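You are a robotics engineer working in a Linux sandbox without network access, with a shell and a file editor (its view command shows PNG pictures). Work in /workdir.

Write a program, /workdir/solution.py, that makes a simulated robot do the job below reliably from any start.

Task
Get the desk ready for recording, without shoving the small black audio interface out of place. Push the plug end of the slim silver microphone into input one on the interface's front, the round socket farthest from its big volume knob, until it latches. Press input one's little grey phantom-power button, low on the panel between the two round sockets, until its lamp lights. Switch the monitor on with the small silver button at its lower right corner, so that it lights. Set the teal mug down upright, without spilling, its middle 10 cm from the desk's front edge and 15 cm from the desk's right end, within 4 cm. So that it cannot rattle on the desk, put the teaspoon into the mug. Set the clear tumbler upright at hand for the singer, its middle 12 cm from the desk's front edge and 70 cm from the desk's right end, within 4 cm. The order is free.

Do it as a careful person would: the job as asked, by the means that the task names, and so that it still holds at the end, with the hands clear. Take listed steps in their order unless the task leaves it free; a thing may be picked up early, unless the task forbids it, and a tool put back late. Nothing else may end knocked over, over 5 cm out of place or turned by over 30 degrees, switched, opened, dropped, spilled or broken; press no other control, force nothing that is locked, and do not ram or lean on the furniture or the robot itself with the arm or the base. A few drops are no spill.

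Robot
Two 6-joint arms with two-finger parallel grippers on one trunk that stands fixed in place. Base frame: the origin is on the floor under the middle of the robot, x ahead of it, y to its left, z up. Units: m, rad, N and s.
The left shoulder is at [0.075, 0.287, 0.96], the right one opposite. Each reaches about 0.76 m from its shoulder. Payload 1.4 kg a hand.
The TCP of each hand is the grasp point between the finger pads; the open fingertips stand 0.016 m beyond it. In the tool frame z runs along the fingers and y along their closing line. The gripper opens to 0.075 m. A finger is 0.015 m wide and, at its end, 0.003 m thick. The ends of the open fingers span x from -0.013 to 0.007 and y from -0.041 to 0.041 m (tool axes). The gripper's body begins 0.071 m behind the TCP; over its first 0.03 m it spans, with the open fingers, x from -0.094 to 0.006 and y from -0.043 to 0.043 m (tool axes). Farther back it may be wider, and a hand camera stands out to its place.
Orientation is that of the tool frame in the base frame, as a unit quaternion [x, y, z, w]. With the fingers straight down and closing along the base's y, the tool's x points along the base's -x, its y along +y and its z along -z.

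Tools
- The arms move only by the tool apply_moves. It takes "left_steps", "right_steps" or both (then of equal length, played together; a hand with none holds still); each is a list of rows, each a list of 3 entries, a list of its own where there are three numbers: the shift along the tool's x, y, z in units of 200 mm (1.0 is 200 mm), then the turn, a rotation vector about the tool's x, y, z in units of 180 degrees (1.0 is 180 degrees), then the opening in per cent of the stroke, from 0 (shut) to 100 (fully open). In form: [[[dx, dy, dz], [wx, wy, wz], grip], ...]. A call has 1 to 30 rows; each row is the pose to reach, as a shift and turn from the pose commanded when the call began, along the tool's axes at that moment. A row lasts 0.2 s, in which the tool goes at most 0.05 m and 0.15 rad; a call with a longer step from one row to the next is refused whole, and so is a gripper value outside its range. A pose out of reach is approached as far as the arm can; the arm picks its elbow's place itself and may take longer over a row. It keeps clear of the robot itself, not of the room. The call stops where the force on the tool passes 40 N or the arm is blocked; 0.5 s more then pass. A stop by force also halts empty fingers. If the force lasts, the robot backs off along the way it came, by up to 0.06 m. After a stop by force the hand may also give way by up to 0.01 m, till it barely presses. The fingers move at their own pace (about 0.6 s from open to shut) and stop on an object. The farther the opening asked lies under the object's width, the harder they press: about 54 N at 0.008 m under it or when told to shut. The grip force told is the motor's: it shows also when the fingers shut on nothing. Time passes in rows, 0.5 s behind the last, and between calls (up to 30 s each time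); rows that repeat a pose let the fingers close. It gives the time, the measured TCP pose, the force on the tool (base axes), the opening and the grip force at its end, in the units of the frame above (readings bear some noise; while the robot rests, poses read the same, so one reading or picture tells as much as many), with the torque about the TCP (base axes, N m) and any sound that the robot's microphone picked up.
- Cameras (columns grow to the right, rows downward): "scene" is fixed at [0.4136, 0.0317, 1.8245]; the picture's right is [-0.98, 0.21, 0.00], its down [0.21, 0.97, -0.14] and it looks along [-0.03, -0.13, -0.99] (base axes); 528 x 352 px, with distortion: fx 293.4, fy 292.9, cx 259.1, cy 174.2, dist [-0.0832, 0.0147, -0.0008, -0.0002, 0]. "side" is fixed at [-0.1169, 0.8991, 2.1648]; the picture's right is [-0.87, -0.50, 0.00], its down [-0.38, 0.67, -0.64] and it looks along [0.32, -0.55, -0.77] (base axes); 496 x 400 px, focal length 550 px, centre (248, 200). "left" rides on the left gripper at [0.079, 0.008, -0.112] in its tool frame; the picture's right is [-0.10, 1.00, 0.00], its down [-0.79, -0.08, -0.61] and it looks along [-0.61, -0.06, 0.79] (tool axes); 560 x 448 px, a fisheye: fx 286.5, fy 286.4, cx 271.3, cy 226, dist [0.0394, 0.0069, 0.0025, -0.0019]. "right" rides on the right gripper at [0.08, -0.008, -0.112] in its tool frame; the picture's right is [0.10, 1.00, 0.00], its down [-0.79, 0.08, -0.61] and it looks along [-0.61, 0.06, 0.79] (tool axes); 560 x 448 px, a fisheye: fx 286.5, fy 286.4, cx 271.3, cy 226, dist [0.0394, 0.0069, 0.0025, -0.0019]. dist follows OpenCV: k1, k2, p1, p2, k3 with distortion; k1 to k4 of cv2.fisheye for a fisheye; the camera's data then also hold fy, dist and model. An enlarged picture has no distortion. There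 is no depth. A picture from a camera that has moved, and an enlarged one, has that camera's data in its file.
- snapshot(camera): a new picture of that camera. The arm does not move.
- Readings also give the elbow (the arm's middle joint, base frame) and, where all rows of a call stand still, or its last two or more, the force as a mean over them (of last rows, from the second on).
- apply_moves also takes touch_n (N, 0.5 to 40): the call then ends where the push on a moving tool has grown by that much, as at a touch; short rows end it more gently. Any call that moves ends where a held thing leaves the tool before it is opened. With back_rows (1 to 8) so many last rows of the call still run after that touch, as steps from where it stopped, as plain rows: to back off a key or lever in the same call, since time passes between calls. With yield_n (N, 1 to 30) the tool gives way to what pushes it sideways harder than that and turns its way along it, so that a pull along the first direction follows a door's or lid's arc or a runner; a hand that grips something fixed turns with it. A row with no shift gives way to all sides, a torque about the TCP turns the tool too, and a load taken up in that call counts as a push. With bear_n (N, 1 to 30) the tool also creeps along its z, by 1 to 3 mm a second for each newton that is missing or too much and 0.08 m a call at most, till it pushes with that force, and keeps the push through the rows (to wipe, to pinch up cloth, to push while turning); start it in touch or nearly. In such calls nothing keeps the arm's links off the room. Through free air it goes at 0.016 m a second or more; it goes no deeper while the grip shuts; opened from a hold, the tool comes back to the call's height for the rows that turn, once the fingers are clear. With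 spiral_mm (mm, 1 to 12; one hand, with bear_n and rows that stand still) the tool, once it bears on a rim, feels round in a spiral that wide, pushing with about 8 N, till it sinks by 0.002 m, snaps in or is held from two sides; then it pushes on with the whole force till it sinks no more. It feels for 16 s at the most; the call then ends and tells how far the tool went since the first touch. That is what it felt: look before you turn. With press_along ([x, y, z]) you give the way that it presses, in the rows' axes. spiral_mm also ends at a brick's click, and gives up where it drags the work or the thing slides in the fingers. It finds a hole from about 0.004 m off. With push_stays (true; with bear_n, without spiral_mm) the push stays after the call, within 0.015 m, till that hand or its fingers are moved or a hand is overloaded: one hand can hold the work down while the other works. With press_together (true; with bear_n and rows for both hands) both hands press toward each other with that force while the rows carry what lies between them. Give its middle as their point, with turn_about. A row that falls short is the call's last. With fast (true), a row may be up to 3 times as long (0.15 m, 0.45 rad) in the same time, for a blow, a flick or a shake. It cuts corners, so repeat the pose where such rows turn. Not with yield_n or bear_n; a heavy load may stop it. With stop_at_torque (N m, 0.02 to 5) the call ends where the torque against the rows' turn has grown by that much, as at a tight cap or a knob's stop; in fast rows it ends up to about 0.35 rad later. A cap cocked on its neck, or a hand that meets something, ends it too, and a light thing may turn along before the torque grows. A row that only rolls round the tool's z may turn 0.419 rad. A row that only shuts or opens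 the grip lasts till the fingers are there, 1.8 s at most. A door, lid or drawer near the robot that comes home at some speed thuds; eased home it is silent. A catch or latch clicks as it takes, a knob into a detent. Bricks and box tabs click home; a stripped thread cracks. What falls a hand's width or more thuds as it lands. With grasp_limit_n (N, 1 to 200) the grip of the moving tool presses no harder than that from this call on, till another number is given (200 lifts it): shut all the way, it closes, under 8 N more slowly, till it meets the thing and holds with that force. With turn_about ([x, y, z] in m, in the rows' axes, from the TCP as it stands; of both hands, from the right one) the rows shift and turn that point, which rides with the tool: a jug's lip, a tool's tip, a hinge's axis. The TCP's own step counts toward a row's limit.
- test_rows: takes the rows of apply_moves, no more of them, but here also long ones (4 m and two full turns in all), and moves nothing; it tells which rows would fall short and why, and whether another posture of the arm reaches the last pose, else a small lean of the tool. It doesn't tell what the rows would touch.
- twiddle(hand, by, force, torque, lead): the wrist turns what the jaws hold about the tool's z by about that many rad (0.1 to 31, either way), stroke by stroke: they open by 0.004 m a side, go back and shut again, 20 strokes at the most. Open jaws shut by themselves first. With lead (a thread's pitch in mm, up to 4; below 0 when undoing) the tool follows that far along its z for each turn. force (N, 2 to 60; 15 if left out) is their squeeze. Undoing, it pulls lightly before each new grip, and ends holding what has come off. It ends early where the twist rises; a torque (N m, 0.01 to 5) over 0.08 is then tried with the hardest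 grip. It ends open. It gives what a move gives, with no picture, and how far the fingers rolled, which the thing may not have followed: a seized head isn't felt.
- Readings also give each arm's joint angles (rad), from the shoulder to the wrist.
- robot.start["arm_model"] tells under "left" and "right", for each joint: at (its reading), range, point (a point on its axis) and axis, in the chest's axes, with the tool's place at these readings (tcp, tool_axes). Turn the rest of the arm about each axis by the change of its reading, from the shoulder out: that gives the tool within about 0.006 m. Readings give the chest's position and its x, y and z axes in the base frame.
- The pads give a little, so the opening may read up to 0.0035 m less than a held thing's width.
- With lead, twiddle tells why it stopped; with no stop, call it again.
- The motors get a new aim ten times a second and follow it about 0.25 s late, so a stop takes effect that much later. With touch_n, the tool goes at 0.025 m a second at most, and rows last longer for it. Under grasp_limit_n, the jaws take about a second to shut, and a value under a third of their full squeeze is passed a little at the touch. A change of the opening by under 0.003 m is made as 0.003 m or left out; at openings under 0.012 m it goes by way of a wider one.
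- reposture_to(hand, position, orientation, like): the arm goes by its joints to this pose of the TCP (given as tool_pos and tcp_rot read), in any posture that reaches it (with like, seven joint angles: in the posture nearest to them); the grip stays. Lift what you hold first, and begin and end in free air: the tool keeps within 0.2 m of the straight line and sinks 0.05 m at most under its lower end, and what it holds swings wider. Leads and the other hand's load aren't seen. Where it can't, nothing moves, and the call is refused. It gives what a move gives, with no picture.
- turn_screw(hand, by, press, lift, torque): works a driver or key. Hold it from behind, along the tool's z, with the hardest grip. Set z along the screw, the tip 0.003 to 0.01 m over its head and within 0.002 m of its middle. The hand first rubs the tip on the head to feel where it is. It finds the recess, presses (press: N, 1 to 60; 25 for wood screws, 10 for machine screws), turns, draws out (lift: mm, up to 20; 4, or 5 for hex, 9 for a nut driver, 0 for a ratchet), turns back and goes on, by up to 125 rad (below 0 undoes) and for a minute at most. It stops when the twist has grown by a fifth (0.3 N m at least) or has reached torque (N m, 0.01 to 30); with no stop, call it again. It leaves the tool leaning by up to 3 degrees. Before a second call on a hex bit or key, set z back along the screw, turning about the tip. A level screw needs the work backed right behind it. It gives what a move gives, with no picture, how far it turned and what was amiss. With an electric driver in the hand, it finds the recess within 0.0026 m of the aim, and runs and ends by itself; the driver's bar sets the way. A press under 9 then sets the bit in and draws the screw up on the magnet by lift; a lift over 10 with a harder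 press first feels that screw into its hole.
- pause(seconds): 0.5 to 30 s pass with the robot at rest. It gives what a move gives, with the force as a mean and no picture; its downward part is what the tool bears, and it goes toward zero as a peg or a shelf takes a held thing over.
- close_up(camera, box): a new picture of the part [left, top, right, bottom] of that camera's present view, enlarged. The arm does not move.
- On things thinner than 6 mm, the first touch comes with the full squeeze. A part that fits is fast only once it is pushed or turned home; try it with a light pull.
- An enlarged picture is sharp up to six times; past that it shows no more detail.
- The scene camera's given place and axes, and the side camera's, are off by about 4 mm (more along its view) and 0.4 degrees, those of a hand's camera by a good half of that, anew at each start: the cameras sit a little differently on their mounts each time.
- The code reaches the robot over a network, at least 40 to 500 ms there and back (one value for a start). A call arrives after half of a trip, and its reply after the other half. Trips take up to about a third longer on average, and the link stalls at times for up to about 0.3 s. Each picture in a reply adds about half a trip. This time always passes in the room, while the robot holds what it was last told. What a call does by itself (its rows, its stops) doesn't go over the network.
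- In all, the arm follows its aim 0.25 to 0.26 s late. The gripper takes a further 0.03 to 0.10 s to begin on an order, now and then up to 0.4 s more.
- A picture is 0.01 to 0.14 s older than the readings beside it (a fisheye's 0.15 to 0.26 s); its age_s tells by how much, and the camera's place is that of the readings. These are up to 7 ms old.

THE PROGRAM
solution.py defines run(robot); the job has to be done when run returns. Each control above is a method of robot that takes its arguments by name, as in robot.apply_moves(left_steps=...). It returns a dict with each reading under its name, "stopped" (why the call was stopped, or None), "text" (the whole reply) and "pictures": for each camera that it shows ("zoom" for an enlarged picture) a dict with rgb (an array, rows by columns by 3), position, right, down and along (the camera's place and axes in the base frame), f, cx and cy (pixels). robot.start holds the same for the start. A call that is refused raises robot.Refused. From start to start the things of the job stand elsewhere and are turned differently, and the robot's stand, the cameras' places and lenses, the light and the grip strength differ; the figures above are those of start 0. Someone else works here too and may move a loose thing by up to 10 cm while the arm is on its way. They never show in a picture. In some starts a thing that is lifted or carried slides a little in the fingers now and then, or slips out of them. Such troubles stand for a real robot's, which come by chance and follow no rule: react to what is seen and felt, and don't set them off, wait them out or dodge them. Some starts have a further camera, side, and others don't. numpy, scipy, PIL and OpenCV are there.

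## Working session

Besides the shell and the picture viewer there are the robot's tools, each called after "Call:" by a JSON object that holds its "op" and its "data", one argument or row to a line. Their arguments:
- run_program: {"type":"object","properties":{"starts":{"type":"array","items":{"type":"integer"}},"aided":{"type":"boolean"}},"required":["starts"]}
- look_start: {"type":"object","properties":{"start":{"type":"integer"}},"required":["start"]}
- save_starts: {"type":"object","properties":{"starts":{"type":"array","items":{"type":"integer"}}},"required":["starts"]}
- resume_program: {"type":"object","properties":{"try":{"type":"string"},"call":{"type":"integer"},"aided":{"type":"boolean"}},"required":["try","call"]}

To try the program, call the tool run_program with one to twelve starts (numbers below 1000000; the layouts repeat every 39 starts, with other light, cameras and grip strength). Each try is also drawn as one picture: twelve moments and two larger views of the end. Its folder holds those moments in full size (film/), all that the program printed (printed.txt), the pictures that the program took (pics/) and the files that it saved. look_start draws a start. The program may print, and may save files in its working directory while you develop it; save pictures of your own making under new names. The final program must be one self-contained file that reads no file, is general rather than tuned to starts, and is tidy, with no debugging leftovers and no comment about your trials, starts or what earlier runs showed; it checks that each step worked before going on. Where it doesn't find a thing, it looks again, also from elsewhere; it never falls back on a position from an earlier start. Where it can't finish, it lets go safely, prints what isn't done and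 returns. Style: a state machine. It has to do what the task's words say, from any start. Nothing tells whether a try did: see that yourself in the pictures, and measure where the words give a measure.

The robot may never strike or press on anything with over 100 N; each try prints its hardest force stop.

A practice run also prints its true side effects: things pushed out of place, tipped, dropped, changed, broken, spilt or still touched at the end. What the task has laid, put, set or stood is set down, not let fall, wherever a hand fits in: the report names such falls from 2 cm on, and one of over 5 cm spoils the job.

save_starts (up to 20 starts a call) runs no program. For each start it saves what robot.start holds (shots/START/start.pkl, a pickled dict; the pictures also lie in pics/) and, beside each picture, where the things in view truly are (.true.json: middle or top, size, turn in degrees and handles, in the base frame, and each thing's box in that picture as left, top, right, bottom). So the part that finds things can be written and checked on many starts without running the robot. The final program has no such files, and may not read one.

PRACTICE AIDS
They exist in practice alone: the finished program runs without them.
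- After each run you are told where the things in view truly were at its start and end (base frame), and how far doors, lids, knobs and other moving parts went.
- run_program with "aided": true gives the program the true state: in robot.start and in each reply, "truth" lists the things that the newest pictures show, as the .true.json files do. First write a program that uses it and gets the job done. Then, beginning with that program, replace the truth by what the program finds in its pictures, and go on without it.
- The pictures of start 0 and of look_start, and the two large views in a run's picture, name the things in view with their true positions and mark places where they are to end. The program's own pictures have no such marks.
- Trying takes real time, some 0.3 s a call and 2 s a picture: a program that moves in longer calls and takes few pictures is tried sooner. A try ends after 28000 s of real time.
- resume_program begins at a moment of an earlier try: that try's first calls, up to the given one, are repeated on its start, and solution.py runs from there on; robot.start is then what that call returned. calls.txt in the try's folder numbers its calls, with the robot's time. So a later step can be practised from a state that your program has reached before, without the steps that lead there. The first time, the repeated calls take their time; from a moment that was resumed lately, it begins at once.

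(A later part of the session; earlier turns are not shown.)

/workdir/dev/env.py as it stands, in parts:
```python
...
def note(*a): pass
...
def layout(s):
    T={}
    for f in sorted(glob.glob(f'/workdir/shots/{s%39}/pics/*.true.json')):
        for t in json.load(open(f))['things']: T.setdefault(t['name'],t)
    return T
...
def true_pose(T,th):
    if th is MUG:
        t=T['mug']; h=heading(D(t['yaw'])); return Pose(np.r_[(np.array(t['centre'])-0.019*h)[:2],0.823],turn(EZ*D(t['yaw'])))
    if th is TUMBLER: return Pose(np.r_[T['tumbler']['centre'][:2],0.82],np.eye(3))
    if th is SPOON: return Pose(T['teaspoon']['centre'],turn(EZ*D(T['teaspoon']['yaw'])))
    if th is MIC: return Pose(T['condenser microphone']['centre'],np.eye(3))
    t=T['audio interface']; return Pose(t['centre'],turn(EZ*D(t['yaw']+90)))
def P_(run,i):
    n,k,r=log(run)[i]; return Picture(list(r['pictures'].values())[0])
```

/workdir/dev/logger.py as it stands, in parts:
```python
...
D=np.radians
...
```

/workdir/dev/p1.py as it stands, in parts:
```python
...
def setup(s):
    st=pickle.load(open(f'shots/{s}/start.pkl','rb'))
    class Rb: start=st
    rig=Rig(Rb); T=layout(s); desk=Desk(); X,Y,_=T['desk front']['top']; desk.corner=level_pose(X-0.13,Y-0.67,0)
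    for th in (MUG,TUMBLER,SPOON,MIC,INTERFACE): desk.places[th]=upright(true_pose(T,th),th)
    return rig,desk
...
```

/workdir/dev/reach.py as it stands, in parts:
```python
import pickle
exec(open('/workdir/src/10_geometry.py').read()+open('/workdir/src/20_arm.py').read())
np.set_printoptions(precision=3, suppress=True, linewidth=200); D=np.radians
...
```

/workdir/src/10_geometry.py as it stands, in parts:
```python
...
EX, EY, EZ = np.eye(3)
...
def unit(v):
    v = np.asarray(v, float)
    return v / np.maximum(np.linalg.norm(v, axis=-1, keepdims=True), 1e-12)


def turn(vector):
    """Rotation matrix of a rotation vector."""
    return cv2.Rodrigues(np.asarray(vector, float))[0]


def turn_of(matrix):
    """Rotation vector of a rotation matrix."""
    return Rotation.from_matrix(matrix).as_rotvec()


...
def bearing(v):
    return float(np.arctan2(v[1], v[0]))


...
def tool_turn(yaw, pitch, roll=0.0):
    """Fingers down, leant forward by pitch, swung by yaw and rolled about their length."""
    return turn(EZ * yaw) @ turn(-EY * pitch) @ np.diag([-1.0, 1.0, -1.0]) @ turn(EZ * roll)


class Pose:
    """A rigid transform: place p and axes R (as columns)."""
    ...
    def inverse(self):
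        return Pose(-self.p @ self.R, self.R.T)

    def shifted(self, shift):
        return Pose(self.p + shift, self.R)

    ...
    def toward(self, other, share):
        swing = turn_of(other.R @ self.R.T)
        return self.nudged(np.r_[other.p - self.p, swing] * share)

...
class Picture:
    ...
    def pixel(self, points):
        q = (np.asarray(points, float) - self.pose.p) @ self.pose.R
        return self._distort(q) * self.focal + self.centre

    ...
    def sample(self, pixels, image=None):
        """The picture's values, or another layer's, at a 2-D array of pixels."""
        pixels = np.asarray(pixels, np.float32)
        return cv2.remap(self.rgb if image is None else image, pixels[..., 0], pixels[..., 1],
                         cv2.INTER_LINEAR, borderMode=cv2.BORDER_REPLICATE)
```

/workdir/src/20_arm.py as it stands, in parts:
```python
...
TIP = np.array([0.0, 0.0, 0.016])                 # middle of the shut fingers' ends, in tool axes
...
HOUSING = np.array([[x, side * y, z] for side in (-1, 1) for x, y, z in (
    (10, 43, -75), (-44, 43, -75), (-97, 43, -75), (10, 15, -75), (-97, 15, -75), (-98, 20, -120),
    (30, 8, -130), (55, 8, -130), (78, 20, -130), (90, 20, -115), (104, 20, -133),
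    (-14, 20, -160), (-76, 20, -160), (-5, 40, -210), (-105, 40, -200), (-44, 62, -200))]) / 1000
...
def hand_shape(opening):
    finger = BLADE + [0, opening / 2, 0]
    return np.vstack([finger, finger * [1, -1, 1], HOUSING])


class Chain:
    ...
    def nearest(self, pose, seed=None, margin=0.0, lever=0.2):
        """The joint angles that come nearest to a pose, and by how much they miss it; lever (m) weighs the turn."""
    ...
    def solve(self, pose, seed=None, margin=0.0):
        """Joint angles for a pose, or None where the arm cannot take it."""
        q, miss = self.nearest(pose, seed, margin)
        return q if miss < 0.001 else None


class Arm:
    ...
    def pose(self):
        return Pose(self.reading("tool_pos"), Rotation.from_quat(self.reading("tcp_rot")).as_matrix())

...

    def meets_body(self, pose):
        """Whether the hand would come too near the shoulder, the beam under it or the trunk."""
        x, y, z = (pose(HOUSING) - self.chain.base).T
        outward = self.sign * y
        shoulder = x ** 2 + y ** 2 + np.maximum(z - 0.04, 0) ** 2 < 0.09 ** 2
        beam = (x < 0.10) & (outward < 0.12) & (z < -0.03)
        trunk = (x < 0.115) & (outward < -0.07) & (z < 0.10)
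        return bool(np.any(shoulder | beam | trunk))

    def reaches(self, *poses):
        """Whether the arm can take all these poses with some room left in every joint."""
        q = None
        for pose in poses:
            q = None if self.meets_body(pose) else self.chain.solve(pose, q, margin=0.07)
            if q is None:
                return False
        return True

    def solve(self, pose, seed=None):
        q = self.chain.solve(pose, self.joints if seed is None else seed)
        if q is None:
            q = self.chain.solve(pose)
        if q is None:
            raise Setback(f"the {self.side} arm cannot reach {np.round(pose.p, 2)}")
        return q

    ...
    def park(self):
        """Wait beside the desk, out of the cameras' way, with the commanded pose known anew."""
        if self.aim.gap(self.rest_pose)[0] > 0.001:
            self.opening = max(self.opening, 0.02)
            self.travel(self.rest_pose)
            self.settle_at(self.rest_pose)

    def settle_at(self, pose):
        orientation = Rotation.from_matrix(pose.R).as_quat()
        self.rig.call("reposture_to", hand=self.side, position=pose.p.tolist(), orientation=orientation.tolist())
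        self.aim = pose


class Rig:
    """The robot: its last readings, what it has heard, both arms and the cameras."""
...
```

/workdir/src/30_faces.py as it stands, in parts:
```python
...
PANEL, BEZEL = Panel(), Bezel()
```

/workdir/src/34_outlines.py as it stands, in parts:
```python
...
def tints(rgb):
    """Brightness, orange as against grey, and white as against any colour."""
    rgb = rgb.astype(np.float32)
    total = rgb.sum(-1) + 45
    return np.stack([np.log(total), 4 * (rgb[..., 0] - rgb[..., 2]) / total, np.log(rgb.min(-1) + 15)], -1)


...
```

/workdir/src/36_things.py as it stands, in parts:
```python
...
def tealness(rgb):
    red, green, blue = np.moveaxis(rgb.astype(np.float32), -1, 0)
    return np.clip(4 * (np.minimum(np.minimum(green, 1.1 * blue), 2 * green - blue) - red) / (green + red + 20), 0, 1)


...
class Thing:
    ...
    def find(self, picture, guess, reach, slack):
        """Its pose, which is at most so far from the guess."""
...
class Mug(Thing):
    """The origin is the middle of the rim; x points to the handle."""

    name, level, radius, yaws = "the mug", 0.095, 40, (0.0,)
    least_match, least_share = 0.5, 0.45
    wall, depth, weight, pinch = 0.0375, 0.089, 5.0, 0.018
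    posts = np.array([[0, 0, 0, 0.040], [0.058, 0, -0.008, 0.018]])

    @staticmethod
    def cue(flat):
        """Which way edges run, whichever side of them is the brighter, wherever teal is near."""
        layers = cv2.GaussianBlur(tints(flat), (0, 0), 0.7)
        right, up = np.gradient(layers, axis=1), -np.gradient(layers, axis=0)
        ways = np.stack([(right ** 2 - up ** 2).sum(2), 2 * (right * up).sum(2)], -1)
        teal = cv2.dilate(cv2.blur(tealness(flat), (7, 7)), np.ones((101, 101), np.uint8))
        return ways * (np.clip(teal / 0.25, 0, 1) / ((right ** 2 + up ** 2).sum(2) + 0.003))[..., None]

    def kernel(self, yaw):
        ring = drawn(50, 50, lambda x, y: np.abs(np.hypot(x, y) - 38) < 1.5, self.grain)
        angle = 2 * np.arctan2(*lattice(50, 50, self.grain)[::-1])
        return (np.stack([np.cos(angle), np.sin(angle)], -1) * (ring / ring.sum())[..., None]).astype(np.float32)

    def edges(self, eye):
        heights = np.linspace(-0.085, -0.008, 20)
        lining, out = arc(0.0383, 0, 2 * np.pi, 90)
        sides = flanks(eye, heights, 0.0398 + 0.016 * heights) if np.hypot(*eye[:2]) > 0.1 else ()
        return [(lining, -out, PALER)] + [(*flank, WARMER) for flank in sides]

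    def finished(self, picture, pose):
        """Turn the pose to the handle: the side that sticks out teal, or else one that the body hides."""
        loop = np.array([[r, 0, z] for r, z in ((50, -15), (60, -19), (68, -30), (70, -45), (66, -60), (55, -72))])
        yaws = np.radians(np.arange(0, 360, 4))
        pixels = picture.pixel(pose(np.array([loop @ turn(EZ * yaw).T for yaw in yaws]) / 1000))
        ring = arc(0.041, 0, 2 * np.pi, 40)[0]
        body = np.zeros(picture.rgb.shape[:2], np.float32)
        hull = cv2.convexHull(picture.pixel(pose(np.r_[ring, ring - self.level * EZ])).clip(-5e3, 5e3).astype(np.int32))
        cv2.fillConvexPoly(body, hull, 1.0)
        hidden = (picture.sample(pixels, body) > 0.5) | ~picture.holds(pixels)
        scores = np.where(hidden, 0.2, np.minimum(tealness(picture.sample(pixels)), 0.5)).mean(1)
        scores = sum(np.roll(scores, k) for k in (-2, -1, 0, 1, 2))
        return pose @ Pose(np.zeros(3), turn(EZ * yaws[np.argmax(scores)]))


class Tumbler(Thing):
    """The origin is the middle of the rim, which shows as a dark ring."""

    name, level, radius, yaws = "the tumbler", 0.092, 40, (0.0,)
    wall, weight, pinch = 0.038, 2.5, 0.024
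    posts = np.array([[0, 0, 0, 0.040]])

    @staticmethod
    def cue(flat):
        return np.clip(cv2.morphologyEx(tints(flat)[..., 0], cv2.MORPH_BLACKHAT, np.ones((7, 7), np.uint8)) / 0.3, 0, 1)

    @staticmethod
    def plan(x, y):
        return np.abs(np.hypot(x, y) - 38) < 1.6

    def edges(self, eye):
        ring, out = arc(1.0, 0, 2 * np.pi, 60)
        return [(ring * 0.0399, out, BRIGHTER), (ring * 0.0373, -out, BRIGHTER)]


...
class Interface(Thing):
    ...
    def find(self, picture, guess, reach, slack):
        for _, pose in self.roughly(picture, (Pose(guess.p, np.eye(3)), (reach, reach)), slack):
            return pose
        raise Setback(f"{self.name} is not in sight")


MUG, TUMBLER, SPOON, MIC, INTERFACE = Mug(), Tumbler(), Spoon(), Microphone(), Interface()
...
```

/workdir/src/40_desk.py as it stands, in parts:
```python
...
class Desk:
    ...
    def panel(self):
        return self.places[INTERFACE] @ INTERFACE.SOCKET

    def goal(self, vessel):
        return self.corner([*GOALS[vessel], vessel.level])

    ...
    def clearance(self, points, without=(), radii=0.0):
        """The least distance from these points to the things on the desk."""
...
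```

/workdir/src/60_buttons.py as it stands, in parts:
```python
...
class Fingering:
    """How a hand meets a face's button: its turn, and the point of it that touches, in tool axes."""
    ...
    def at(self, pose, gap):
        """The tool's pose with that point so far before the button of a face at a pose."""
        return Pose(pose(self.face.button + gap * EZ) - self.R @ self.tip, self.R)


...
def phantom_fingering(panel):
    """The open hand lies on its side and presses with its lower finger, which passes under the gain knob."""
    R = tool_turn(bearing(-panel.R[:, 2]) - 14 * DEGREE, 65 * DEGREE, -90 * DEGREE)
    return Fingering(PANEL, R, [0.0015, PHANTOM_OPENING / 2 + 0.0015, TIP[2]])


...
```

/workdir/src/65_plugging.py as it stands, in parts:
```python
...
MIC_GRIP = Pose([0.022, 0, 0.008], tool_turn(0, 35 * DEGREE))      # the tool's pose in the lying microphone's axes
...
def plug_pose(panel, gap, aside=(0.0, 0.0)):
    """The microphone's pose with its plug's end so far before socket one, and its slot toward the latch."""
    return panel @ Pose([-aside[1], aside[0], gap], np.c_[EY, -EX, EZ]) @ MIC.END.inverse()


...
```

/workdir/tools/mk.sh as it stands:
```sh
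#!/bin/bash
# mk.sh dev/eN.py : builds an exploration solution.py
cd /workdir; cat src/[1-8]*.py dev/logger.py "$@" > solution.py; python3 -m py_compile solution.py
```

```bash
cd /workdir && cat > dev/t.py <<'E'
exec(open('dev/p1.py').read().split("if __name__")[0])
for s in range(39):
    rig,desk=setup(s); L,R=rig.left,rig.right; P=desk.panel(); f=phantom_fingering(P); W=(INTERFACE,MIC,SPOON,MUG)
    ph=[f.at(P,g) for g in (0,0.02,0.045)]; M=desk.places[MIC]; G=MIC_GRIP.inverse()
    pl=[plug_pose(P,g) for g in (-0.013,0.02,0.045)]; way=[M.shifted(.025*EZ).toward(pl[-1],k) for k in np.linspace(0,1,8)]
    c=lambda ps,o: round(1e3*min(desk.clearance(p(hand_shape(o)),W) for p in ps))
    o=(c(ph,0.055),c([M@MIC_GRIP],0.045),c([p@MIC_GRIP for p in pl],0.04),c([p@MIC_GRIP for p in way],0.02),round(1e3*min(desk.clearance(p(MIC.posts[:,:3]*[1,1,0]),W)-.011 for p in way)))
    spot=P([0.03, 0.0215, -0.048]); desk.places[MUG]=Pose(desk.goal(MUG),turn(EZ*1.0))
    for pitch in range(30,65,5):
        Rm=tool_turn(D(62),D(pitch)); p=Pose(spot-Rm@TIP,Rm)
        if R.reaches(p.shifted([0.01,0.01,0.04])): break
    print(s,desk.corner.p[:2].round(2),(desk.corner.inverse()(desk.places[TUMBLER].p)[:2]*1e3).round(),o,L.reaches(*ph),L.reaches(M@MIC_GRIP),L.reaches(*[p@MIC_GRIP for p in pl]),pitch,round(1e3*desk.clearance(p(hand_shape(0)),(INTERFACE,SPOON))))
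E
python3 dev/t.py | sed 's/True/T/g;s/False/F/g;s/  */ /g'
```

```text
0 [ 0.26 -0.42] [194. 727.] (157, 60, 200, 74, 66) T T T 30 91
1 [ 0.26 -0.47] [193. 778.] (224, 99, 268, 112, 114) F T T 30 86
2 [ 0.3 -0.47] [229. 639.] (81, 61, 124, 68, 33) T T T 30 91
3 [ 0.26 -0.42] [164. 739.] (164, 54, 211, 68, 69) T T T 30 91
4 [ 0.26 -0.42] [229. 671.] (110, 62, 154, 73, 46) T T T 30 91
5 [ 0.26 -0.42] [278. 558.] (68, 108, 87, 106, 72) T T T 30 86
6 [ 0.3 -0.42] [176. 699.] (127, 28, 171, 41, 33) T T T 35 80
7 [ 0.26 -0.42] [160. 732.] (176, 46, 220, 60, 62) T T T 30 86
8 [ 0.26 -0.47] [161. 791.] (215, 100, 262, 112, 121) T T T 30 91
9 [ 0.2 -0.42] [181. 750.] (178, 71, 222, 86, 83) T F F 30 91
10 [ 0.2 -0.37] [218. 568.] (17, 53, 57, 48, 13) T F F 30 91
11 [ 0.36 -0.42] [171. 794.] (219, 105, 266, 117, 125) T T T 50 65
12 [ 0.3 -0.47] [181. 821.] (248, 132, 293, 142, 153) T T T 30 91
13 [ 0.26 -0.42] [240. 788.] (225, 130, 269, 141, 141) T T T 30 91
14 [ 0.2 -0.37] [230. 771.] (206, 112, 250, 124, 121) T F F 30 91
15 [ 0.3 -0.42] [196. 744.] (174, 75, 218, 88, 82) T T T 35 80
16 [ 0.26 -0.47] [236. 655.] (98, 66, 142, 76, 45) T T T 30 91
17 [ 0.3 -0.47] [245. 839.] (276, 173, 319, 181, 189) T T T 30 91
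18 [ 0.3 -0.37] [219. 700.] (135, 63, 179, 75, 57) T T T 40 72
19 [ 0.36 -0.42] [239. 669.] (112, 70, 156, 82, 53) T T T 50 65
20 [ 0.2 -0.42] [223. 797.] (247, 128, 289, 138, 142) F F F 30 86
21 [ 0.2 -0.42] [187. 705.] (134, 40, 178, 53, 43) T F F 30 91
22 [ 0.3 -0.37] [165. 761.] (186, 75, 233, 89, 91) T T T 40 72
23 [ 0.3 -0.42] [216. 607.] (46, 51, 90, 51, 16) T T T 35 80
24 [ 0.3 -0.42] [148. 744.] (166, 54, 216, 68, 73) T T T 35 80
25 [ 0.3 -0.47] [232. 573.] (30, 64, 65, 62, 27) T T T 30 91
26 [ 0.3 -0.47] [245. 823.] (260, 160, 304, 168, 174) T T T 30 91
27 [ 0.26 -0.42] [203. 810.] (240, 129, 284, 140, 147) T T T 30 91
28 [ 0.3 -0.42] [240. 711.] (169, 84, 208, 98, 79) T T T 35 74
29 [ 0.26 -0.47] [211. 744.] (193, 83, 237, 98, 89) F T T 30 86
30 [ 0.26 -0.37] [174. 693.] (120, 23, 165, 36, 27) T T T 30 91
31 [ 0.26 -0.47] [174. 785.] (230, 98, 273, 111, 116) F T T 30 86
32 [ 0.2 -0.42] [180. 767.] (195, 85, 239, 100, 100) T F F 30 91
33 [ 0.26 -0.37] [186. 826.] (254, 138, 298, 147, 159) T T T 30 91
34 [ 0.3 -0.47] [223. 675.] (130, 58, 172, 68, 43) T T T 30 86
35 [ 0.2 -0.42] [200. 818.] (248, 135, 291, 145, 154) T F F 30 91
36 [ 0.26 -0.42] [283. 551.] (69, 114, 85, 110, 76) T T T 30 80
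37 [ 0.26 -0.37] [241. 780.] (218, 125, 262, 136, 135) T T T 30 91
38 [ 0.3 -0.47] [229. 817.] (251, 147, 295, 156, 162) T T T 30 91
```

```bash
cd /workdir && cat > dev/e19.py <<'E'
def main(robot):
    rig=Rig(robot); R=rig.left; out=[]
    for a in rig.arms.values(): a.settle_at(a.pose)
    rig.right.park()
    for z in (0.746,0.80,0.86):
      for pitch in (0,15,25,35,45):
        o=[]
        for y in (-0.03,0.05,0.12,0.2,0.25,0.32):
            ps=[Pose([x,y,z],tool_turn(0,D(pitch))) for x in np.arange(0.37,0.195,-0.006)]
            ps=[p for p in ps if R.chain.solve(p,margin=0.0) is not None]
            if not ps: o.append('-'); continue
            b=R.aim.inverse(); rows=[[((b@p).p/0.2).tolist(),(turn_of((b@p).R)/np.pi).tolist(),60] for p in ps]
            t=robot.test_rows(left_steps=rows)['text']; m=re.search(r'rows? (\d+)',t)
            if m:
                p=ps[int(m[1])-1]; o.append(f"{'B' if 'body' in t else '?'}{p.p[0]:.3f}"); out.append((p.p,p.R,'body' in t,int(m[1])))
            else: o.append(f"k{ps[-1].p[0]:.3f}")
        note(z,pitch,*o)
    pickle.dump(out,open('body.pkl','wb'))
E
tools/mk.sh dev/e19.py
```

```text
(no output)
```

Call:
{"op": "run_program", "data": {
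  "starts": [9],
  "aided": true
}}

```text
start 9: the program ran to its end; ended at 44 s after 95 calls; force stops 0; side effects: none; picture: runs/031_start9/film.png
truly, at the start (base frame, m): audio interface middle [0.505, -0.057, 0.761], turned -84.0 degrees; mug middle [0.456, -0.236, 0.775], turned -31.0 degrees; desk front top [0.335, 0.25, 0.728], turned -90.0 degrees; teaspoon middle [0.271, -0.189, 0.735], turned -33.0 degrees; tumbler middle [0.386, 0.33, 0.774], turned -63.0 degrees; headphone volume knob middle [0.447, -0.158, 0.783], turned to 0.0 degrees (shut 0.0, open 270.0); main volume knob middle [0.442, -0.129, 0.776], turned to 45.0 degrees (shut 0.0, open 270.0); monitor mix knob middle [0.437, -0.059, 0.78], turned to 135.0 degrees (shut 0.0, open 270.0); input two gain knob middle [0.434, -0.04, 0.781], turned to 0.0 degrees (shut 0.0, open 270.0); headphone plug middle [0.452, -0.158, 0.755], turned -84.0 degrees; condenser microphone middle [0.282, 0.2, 0.738], turned -90.0 degrees; input one gain knob middle [0.43, 0.003, 0.78], turned to 0.0 degrees (shut 0.0, open 270.0); memory card middle [0.496, 0.182, 0.729], turned -78.0 degrees; right speaker power switch middle [0.67, -0.133, 1.109], turned to -11.0 degrees (shut -11.0, open 11.0); enter key middle [0.534, 0.24, 0.736], slid to -0.0 (shut 0.0, open 0.002); keypad point key middle [0.534, 0.258, 0.736], slid to -0.0 (shut 0.0, open 0.002)
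truly, at the end (base frame, m): audio interface middle [0.505, -0.057, 0.761], turned -84.0 degrees; mug middle [0.456, -0.236, 0.775], turned -31.0 degrees; desk front top [0.335, 0.25, 0.728], turned -90.0 degrees; teaspoon middle [0.271, -0.189, 0.735], turned -33.0 degrees; tumbler middle [0.386, 0.33, 0.774], turned -63.0 degrees; condenser microphone middle [0.282, 0.2, 0.738], turned -90.0 degrees; input one gain knob middle [0.43, 0.003, 0.78], turned to 0.0 degrees (shut 0.0, open 270.0); main volume knob middle [0.442, -0.129, 0.776], turned to 45.0 degrees (shut 0.0, open 270.0); memory card middle [0.496, 0.182, 0.729], turned -78.0 degrees; headphone volume knob middle [0.447, -0.158, 0.783], turned to 0.0 degrees (shut 0.0, open 270.0); headphone plug middle [0.452, -0.158, 0.755], turned -84.0 degrees; usb stick middle [0.579, 0.178, 0.732], turned -105.0 degrees; keypad zero key middle [0.533, 0.284, 0.736], slid to -0.0 (shut 0.0, open 0.002)
truly, parts that move: headphone volume knob turns from 0 (shut) to 270 (open) degrees: 0 at the start, 0 to 0 on the way, 0 at the end; main volume knob turns from 0 (shut) to 270 (open) degrees: 45 at the start, 45 to 45 on the way, 45 at the end; monitor mix knob turns from 0 (shut) to 270 (open) degrees: 135 at the start, 135 to 135 on the way, 135 at the end; input two gain knob turns from 0 (shut) to 270 (open) degrees: 0 at the start, 0 to 0 on the way, 0 at the end; input one gain knob turns from 0 (shut) to 270 (open) degrees: 0 at the start, 0 to 0 on the way, 0 at the end; right speaker power switch turns from -11 (shut) to 11 (open) degrees: -11 at the start, -11 to -11 on the way, -11 at the end; enter key slides from 0 (shut) to 2 (open) mm: -0 at the start, -0 to -0 on the way, -0 at the end; keypad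 point key slides from 0 (shut) to 2 (open) mm: -0 at the start, -0 to -0 on the way, -0 at the end
```

```bash
cd /workdir && cat runs/031_start9/notes.txt | cut -d' ' -f3- | sed 's/  */ /g'; cat > dev/t.py <<'E'
exec(open('dev/env.py').read())
for p,R,b,i in pickle.load(open('runs/031_start9/body.pkl','rb')):
    if b and abs(p[1]-0.05)>0.01: c=Pose(p,R)([0.104,0,-0.133]); print(c.round(3),end='')
E
python3 dev/t.py | sed 's/  */ /g;s/0\././g'
```

```text
0.746 0 B0.250 B0.250 B0.250 B0.250 B0.250 B0.250
0.746 15 B0.286 B0.286 B0.286 B0.292 B0.292 B0.292
0.746 25 B0.304 B0.304 B0.304 B0.304 B0.304 B0.304
0.746 35 B0.310 B0.310 B0.310 B0.310 B0.310 B0.310
0.746 45 B0.292 B0.292 B0.292 B0.292 B0.292 k0.304
0.8 0 k0.196 k0.196 k0.196 k0.196 B0.202 B0.202
0.8 15 k0.196 k0.196 k0.196 B0.202 B0.220 B0.226
0.8 25 B0.286 B0.280 B0.280 B0.286 B0.286 B0.286
0.8 35 B0.310 B0.316 B0.316 B0.310 B0.310 B0.310
0.8 45 B0.316 B0.316 B0.316 B0.316 B0.316 B0.316
0.86 0 k0.196 k0.196 k0.196 k0.196 B0.208 B0.214
0.86 15 k0.196 k0.196 k0.196 k0.196 B0.244 B0.250
0.86 25 k0.196 k0.196 k0.196 k0.196 B0.250 B0.256
0.86 35 k0.196 k0.196 k0.196 k0.196 B0.250 B0.256
0.86 45 k0.196 k0.196 k0.196 B0.250 B0.256 B0.256
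end real 57.1 cpu 6.83
[ .146 -.03 .879][.146 .12 .879][.146 .2 .879][.146 .25 .879][.146 .32 .879][ .151 -.03 .848][.151 .12 .848][.157 .2 .848][.157 .25 .848][.157 .32 .848][ .154 -.03 .823][.154 .12 .823][.154 .2 .823][.154 .25 .823][.154 .32 .823][ .149 -.03 .795][.149 .12 .795][.149 .2 .795][.149 .25 .795][.149 .32 .795][ .124 -.03 .767][.124 .12 .767][.124 .2 .767][.124 .25 .767][.098 .25 .933][.098 .32 .933][.067 .2 .902][.085 .25 .902][.091 .32 .902][ .136 -.03 .877][.13 .12 .877][.136 .2 .877][.136 .25 .877][.136 .32 .877][ .149 -.03 .849][.155 .12 .849][.149 .2 .849][.149 .25 .849][.149 .32 .849][ .148 -.03 .821][.148 .12 .821][.148 .2 .821][.148 .25 .821][.148 .32 .821][.104 .25 .993][.11 .32 .993][.109 .25 .962][.115 .32 .962][.1 .25 .937][.106 .32 .937][.089 .25 .909][.095 .32 .909][.082 .2 .881][.088 .25 .881][.088 .32 .881]
```

```bash
cd /workdir && python3 - <<'E'
p='src/20_arm.py'; s=open(p).read()
a=s.index("    def meets_body");b=s.index("    def reaches")
s=s[:a]+'''    def meets_body(self, pose):
        """Whether the hand would come too near the shoulder, or the beam that bears both arms."""
        x, y, z = (pose(HOUSING) - self.chain.base).T
        shoulder = x ** 2 + y ** 2 + np.maximum(z - 0.06, 0) ** 2 < 0.08 ** 2
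        beam = (np.hypot(x - 0.01, z + 0.084) < 0.104) & (self.sign * y < 0.13)
        return bool(np.any(shoulder | beam))

'''+s[b:]
open(p,'w').write(s)
E
cat > dev/t.py <<'E'
exec(open('dev/p1.py').read().split("if __name__")[0])
for s in (0,1,9,10,20,29,11,19,33):
    rig,desk=setup(s); L,R=rig.left,rig.right; P=desk.panel(); M=desk.places[MIC]; o=[]
    for dy,pitch in ((-14,65),(-20,65),(-8,65),(-14,58),(-20,58)):
        f=Fingering(PANEL,tool_turn(bearing(-P.R[:,2])+D(dy),D(pitch),D(-90)),[0.0015,0.029,0.016]); ps=[f.at(P,g) for g in (0,0.02,0.045)]
        q=L.chain.nearest(ps[-1])[0]; m=np.minimum(q-L.chain.low,L.chain.high-q); o.append(f"{L.reaches(*ps):d} j{m.argmin()} {m.min():.2f}")
    print(s,o,[int(L.reaches(M@Pose([x,0,.008],tool_turn(0,D(p))))) for x,p in ((.022,35),(.022,20),(.022,15),(.022,10),(.01,5))],[int(L.reaches(plug_pose(P,g)@MIC_GRIP)) for g in (-0.013,0.02,0.045,0.06)])
E
python3 dev/t.py
```

```text
0 ['1 j5 0.18', '1 j5 0.26', '1 j5 0.08', '1 j5 0.12', '1 j5 0.22'] [1, 1, 1, 1, 1] [1, 1, 1, 1]
1 ['0 j5 0.01', '1 j5 0.11', '0 j5 0.00', '0 j5 0.00', '0 j5 0.05'] [1, 1, 1, 1, 1] [1, 1, 1, 1]
9 ['1 j5 0.10', '1 j5 0.20', '0 j5 0.00', '0 j5 0.04', '1 j5 0.15'] [0, 0, 0, 1, 1] [1, 1, 0, 0]
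10 ['1 j5 0.18', '1 j3 0.10', '1 j5 0.07', '1 j5 0.13', '1 j5 0.23'] [0, 0, 0, 1, 1] [1, 1, 0, 0]
20 ['0 j5 0.00', '1 j5 0.09', '0 j5 0.00', '0 j5 0.00', '0 j5 0.03'] [0, 0, 0, 1, 1] [1, 1, 0, 0]
29 ['0 j5 0.01', '1 j5 0.11', '0 j5 0.00', '0 j5 0.00', '0 j5 0.05'] [1, 1, 1, 1, 1] [1, 1, 1, 1]
11 ['1 j5 0.27', '1 j5 0.34', '1 j5 0.20', '1 j5 0.23', '1 j5 0.32'] [1, 1, 1, 1, 1] [1, 1, 1, 1]
19 ['1 j5 0.27', '1 j5 0.34', '1 j5 0.20', '1 j5 0.23', '1 j5 0.32'] [1, 1, 1, 1, 1] [1, 1, 1, 1]
33 ['1 j5 0.24', '1 j3 0.23', '1 j5 0.15', '1 j5 0.20', '1 j5 0.29'] [1, 1, 1, 1, 1] [1, 1, 1, 1]
```

```bash
cd /workdir && python3 - <<'E'
p='src/36_things.py'; s=open(p).read()
s=s.replace('''class Tumbler(Thing):''','''    @staticmethod
    def spoon_lean(picture, pose):
        """The way that a spoon's handle leans on the rim, seen as a stripe across lining and rim; or None."""
        ways, skews, slopes = np.meshgrid(*map(np.radians, (range(0, 360, 3), range(-24, 25, 8), range(52, 73, 5))))
        ways, skews, slopes = ways.ravel(), skews.ravel(), slopes.ravel()
        rests = pose.p + 0.034 * np.c_[np.cos(ways), np.sin(ways), 0 * ways]
        along = np.c_[np.cos(ways + skews) * np.cos(slopes), np.sin(ways + skews) * np.cos(slopes), np.sin(slopes)]
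        lines = rests[:, None] + along[:, None] * np.linspace(-0.032, 0.026, 16)[:, None]
        across = 0.0065 * unit(np.cross(along, picture.pose.p - rests))[:, None]
        layers = cv2.GaussianBlur(tints(picture.rgb), (0, 0), 1.0)
        left, right = (picture.sample(picture.pixel(lines + side * across), layers) for side in (-1, 1))
        middles = [picture.sample(picture.pixel(lines + side * across), layers) for side in (-0.25, 0, 0.25)]
        stripes = np.max([np.minimum(*(np.linalg.norm(middle - side, axis=2) for side in (left, right)))
                          for middle in middles], 0) - 0.5 * np.linalg.norm(left - right, axis=2)
        scores = np.clip(stripes / 0.3, 0, 1).mean(1)
        note("lean", scores.max(), np.degrees([ways[scores.argmax()], skews[scores.argmax()], slopes[scores.argmax()]]))
        return ways[scores.argmax()] if scores.max() > 0.6 else None


class Tumbler(Thing):''').replace('''turn(EZ * yaws[np.argmax(scores)]))


    @staticmethod''','''turn(EZ * yaws[np.argmax(scores)]))

    @staticmethod''')
open(p,'w').write(s)
E
cat > dev/t.py <<'E'
exec(open('dev/env.py').read())
note=lambda *a: print(*a) if a[0]=='lean' else None
for run,i,sl,w in (('029_start2',63,1,1),('029_start2',74,1,1),('029_start2',76,1,1),('029_start2',71,0,1),('029_start2',19,0,0),('029_start2',26,0,0),('029_start2',46,1,0),('026_start0',46,1,0),('026_start0',48,1,0),('026_start0',19,0,0)):
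    p=P_(run,i); Q=true_pose(layout(int(run.split('start')[1])),MUG); P=MUG.find(p,Q,0.035,sl); print(w,i,(P.p-Q.p).round(3),end=' '); MUG.spoon_lean(p,P)
E
python3 dev/t.py
```

```text
1 63 [ 0.007  0.003 -0.003] lean 0.8037201 [354.  16.  72.]
1 74 [ 0.008  0.004 -0.003] lean 0.9193677 [174.   0.  62.]
1 76 [ 0.008  0.003 -0.003] lean 0.8927659 [351.  16.  67.]
1 71 [ 0.007 -0.005  0.   ] lean 0.89424646 [351.   0.  62.]
0 19 [ 0.007 -0.005  0.   ] lean 0.5008795 [336.   0.  67.]
0 26 [ 0.004 -0.003 -0.   ] lean 0.63442916 [300. -24.  52.]
0 46 [ 0.006 -0.    -0.003] lean 0.47562748 [ 99. -24.  72.]
0 46 [-0.     0.006 -0.004] lean 0.849522 [174.   0.  62.]
0 48 [ 0.001  0.006 -0.004] lean 1.0 [168.   8.  52.]
0 19 [ 0.     0.001 -0.   ] lean 0.46761298 [15. 24. 72.]
```

```bash
cd /workdir && python3 - <<'E'
p='src/36_things.py'; s=open(p).read()
a=s.index("        across = 0.0065 * unit(np.cross(along");b=s.index('        note("lean"')
s=s[:a]+'''        across = np.cross(along, unit(picture.pose.p - rests))
        end_on = np.linalg.norm(across, axis=1) < 0.55
        layers = cv2.GaussianBlur(tints(picture.rgb), (0, 0), 1.0)
        left, *middles, right = (picture.sample(picture.pixel(lines + side * unit(across)[:, None]), layers)
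                                 for side in (-0.0065, -0.0016, 0, 0.0016, 0.0065))
        stripes = np.max([np.minimum(*(np.linalg.norm(middle - side, axis=2) for side in (left, right)))
                          for middle in middles], 0) - 0.5 * np.linalg.norm(left - right, axis=2)
        steel = tealness(picture.sample(picture.pixel(lines))) < 0.3
        scores = (np.clip(stripes / 0.3, 0, 1) * steel).mean(1) * ~end_on
'''+s[b:]
open(p,'w').write(s)
E
python3 dev/t.py
```

```text
1 63 [ 0.007  0.003 -0.003] lean 0.803783 [354.  16.  72.]
1 74 [ 0.008  0.004 -0.003] lean 0.8109536 [345.  16.  72.]
1 76 [ 0.008  0.003 -0.003] lean 0.8908422 [351.  16.  67.]
1 71 [ 0.007 -0.005  0.   ] lean 0.8034271 [351.   0.  57.]
0 19 [ 0.007 -0.005  0.   ] lean 0.38698164 [246.   0.  57.]
0 26 [ 0.004 -0.003 -0.   ] lean 0.46808025 [303. -16.  52.]
0 46 [ 0.006 -0.    -0.003] lean 0.34799856 [ 87. -24.  72.]
0 46 [-0.     0.006 -0.004] lean 0.52554846 [153. -24.  62.]
0 48 [ 0.001  0.006 -0.004] lean 0.5548184 [162. -16.  52.]
0 19 [ 0.     0.001 -0.   ] lean 0.33677796 [  3. -24.  67.]
```

```bash
cd /workdir && python3 - <<'E'
import pickle,glob
for f in sorted(glob.glob('runs/0[012]*/log.pkl')):
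    L=pickle.load(open(f,'rb'))
    for i,(n,k,r) in enumerate(L):
        if r.get('stopped'):
            print(f[5:-8],i,[x for x in k],r['stopped'],'|',[l for l in r['text'].split('\n') if not any(w in l for w in ('time:','_tool_pos','_tcp_rot','_moment','_gripper','_joint','_elbow','chest','allow a turn','_wrist'))][:3], r['right_wrist_force'], [q[2].get('right_wrist_force') for q in L[i-1:i+3:3]])
E
```

```text
005_start0 95 ['left_steps'] stopped in row 3 (left hand): the force on the tool passed its limit at 40 N (the readings are from after the stop); the commanded pose is now the measured one | ['left_mean force: [-17.66, 7.28, 36.1]', 'right_mean force: [-1.18, 0.24, 0.1]', 'stops so far: 1, the hardest at 40 N'] [-0.3, -0.1, 0.0] [[-0.8, 0.1, -0.3]]
005_start3 95 ['left_steps'] stopped in row 2 (left hand): the force on the tool passed its limit at 40 N (the readings are from after the stop); the commanded pose is now the measured one | ['stops so far: 1, the hardest at 40 N', 'stopped in row 2 (left hand): the force on the tool passed its limit at 40 N (the readings are from after the stop); the commanded pose is now the measured one'] [-0.1, -1.1, 1.1] [[-1.0, -0.3, 0.3]]
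010_start0 11 ['right_steps'] stopped in row 8 (right hand): the force on the tool passed its limit at 40 N (the readings are from after the stop); the commanded pose is now the measured one | ['left_mean force: [-0.09, -3.6, -2.06]', 'right_mean force: [-3.77, -0.97, 11.65]', 'stops so far: 1, the hardest at 40 N'] [1.6, 1.4, -0.4] [[-5.5, -2.1, 9.2], [0.8, 2.2, 18.1]]
014_start0 58 ['left_steps'] stopped in row 5 (right hand): the force on the tool passed its limit at 40 N (the readings are from after the stop); the commanded pose is now the measured one | ['stops so far: 1, the hardest at 40 N', 'stopped in row 5 (right hand): the force on the tool passed its limit at 40 N (the readings are from after the stop); the commanded pose is now the measured one'] [-3.1, -2.3, 1.2] [None, [0.0, 0.2, -0.2]]
016_start0 39 ['right_steps'] stopped in row 11 (right hand): the arm was blocked (hand on something outside); the commanded pose is now the measured one | ['left_mean force: [0.53, -1.89, -0.81]', 'right_mean force: [-0.43, -0.55, 24.76]', 'stops so far: 1'] [3.5, 2.5, 0.9] [[-2.6, -1.0, 18.5], [0.1, 0.6, 0.2]]
016_start0 70 ['left_steps'] stopped in row 11 (left hand): the arm was blocked (hand on the other arm); the commanded pose is now the measured one | ['left_mean force: [-10.34, 3.7, -6.88]', 'right_mean force: [4.05, 0.44, 1.47]', 'stops so far: 2'] [0.7, 0.6, 0.4] [None, [1.3, 0.4, 0.1]]
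016_start3 39 ['right_steps'] stopped in row 10 (right hand): the arm was blocked (hand on something outside); the commanded pose is now the measured one | ['left_mean force: [0.64, -1.69, -0.97]', 'right_mean force: [-2.1, -1.21, 23.5]', 'stops so far: 1'] [0.0, -1.3, 1.2] [[0.5, 0.2, 16.6], [-1.4, -1.5, 1.0]]
018_start0 2 ['right_steps'] stopped in row 8 (right hand): the arm was blocked (hand on something outside); the commanded pose is now the measured one | ['left_mean force: [-3.28, 1.52, 0.6]', 'right_mean force: [0.25, -2.19, 18.01]', 'stops so far: 1'] [3.3, 1.9, -0.5] [None, [0.6, -0.2, 0.2]]
018_start0 4 ['left_steps', 'bear_n', 'spiral_mm', 'press_along'] stopped in row 5 (left hand): it sank and bears again, or is held from two sides; the commanded pose is now the measured one | ['left_mean force: [-7.86, 2.84, 1.86]', 'right_mean force: [2.09, 1.01, 0.59]', 'the left tool went since the first touch: [0.0066, 0.0017, -0.0039]'] [0.6, -0.2, 0.2] [None, [0.4, -0.1, 0.6]]
018_start0 6 ['left_steps', 'bear_n', 'spiral_mm', 'press_along'] stopped in row 5 (left hand): it sank and bears again, or is held from two sides; the commanded pose is now the measured one | ['left_mean force: [-9.46, 3.32, 4.83]', "left hand out of reach, approached as far as the arm can: row 5 (row 5: the arm would meet the robot's body; short by 0.0 m and 0.0 rad)", 'right_mean force: [0.81, -0.34, -0.04]'] [0.4, -0.1, 0.6] [None, [0.7, 0.0, 0.1]]
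```

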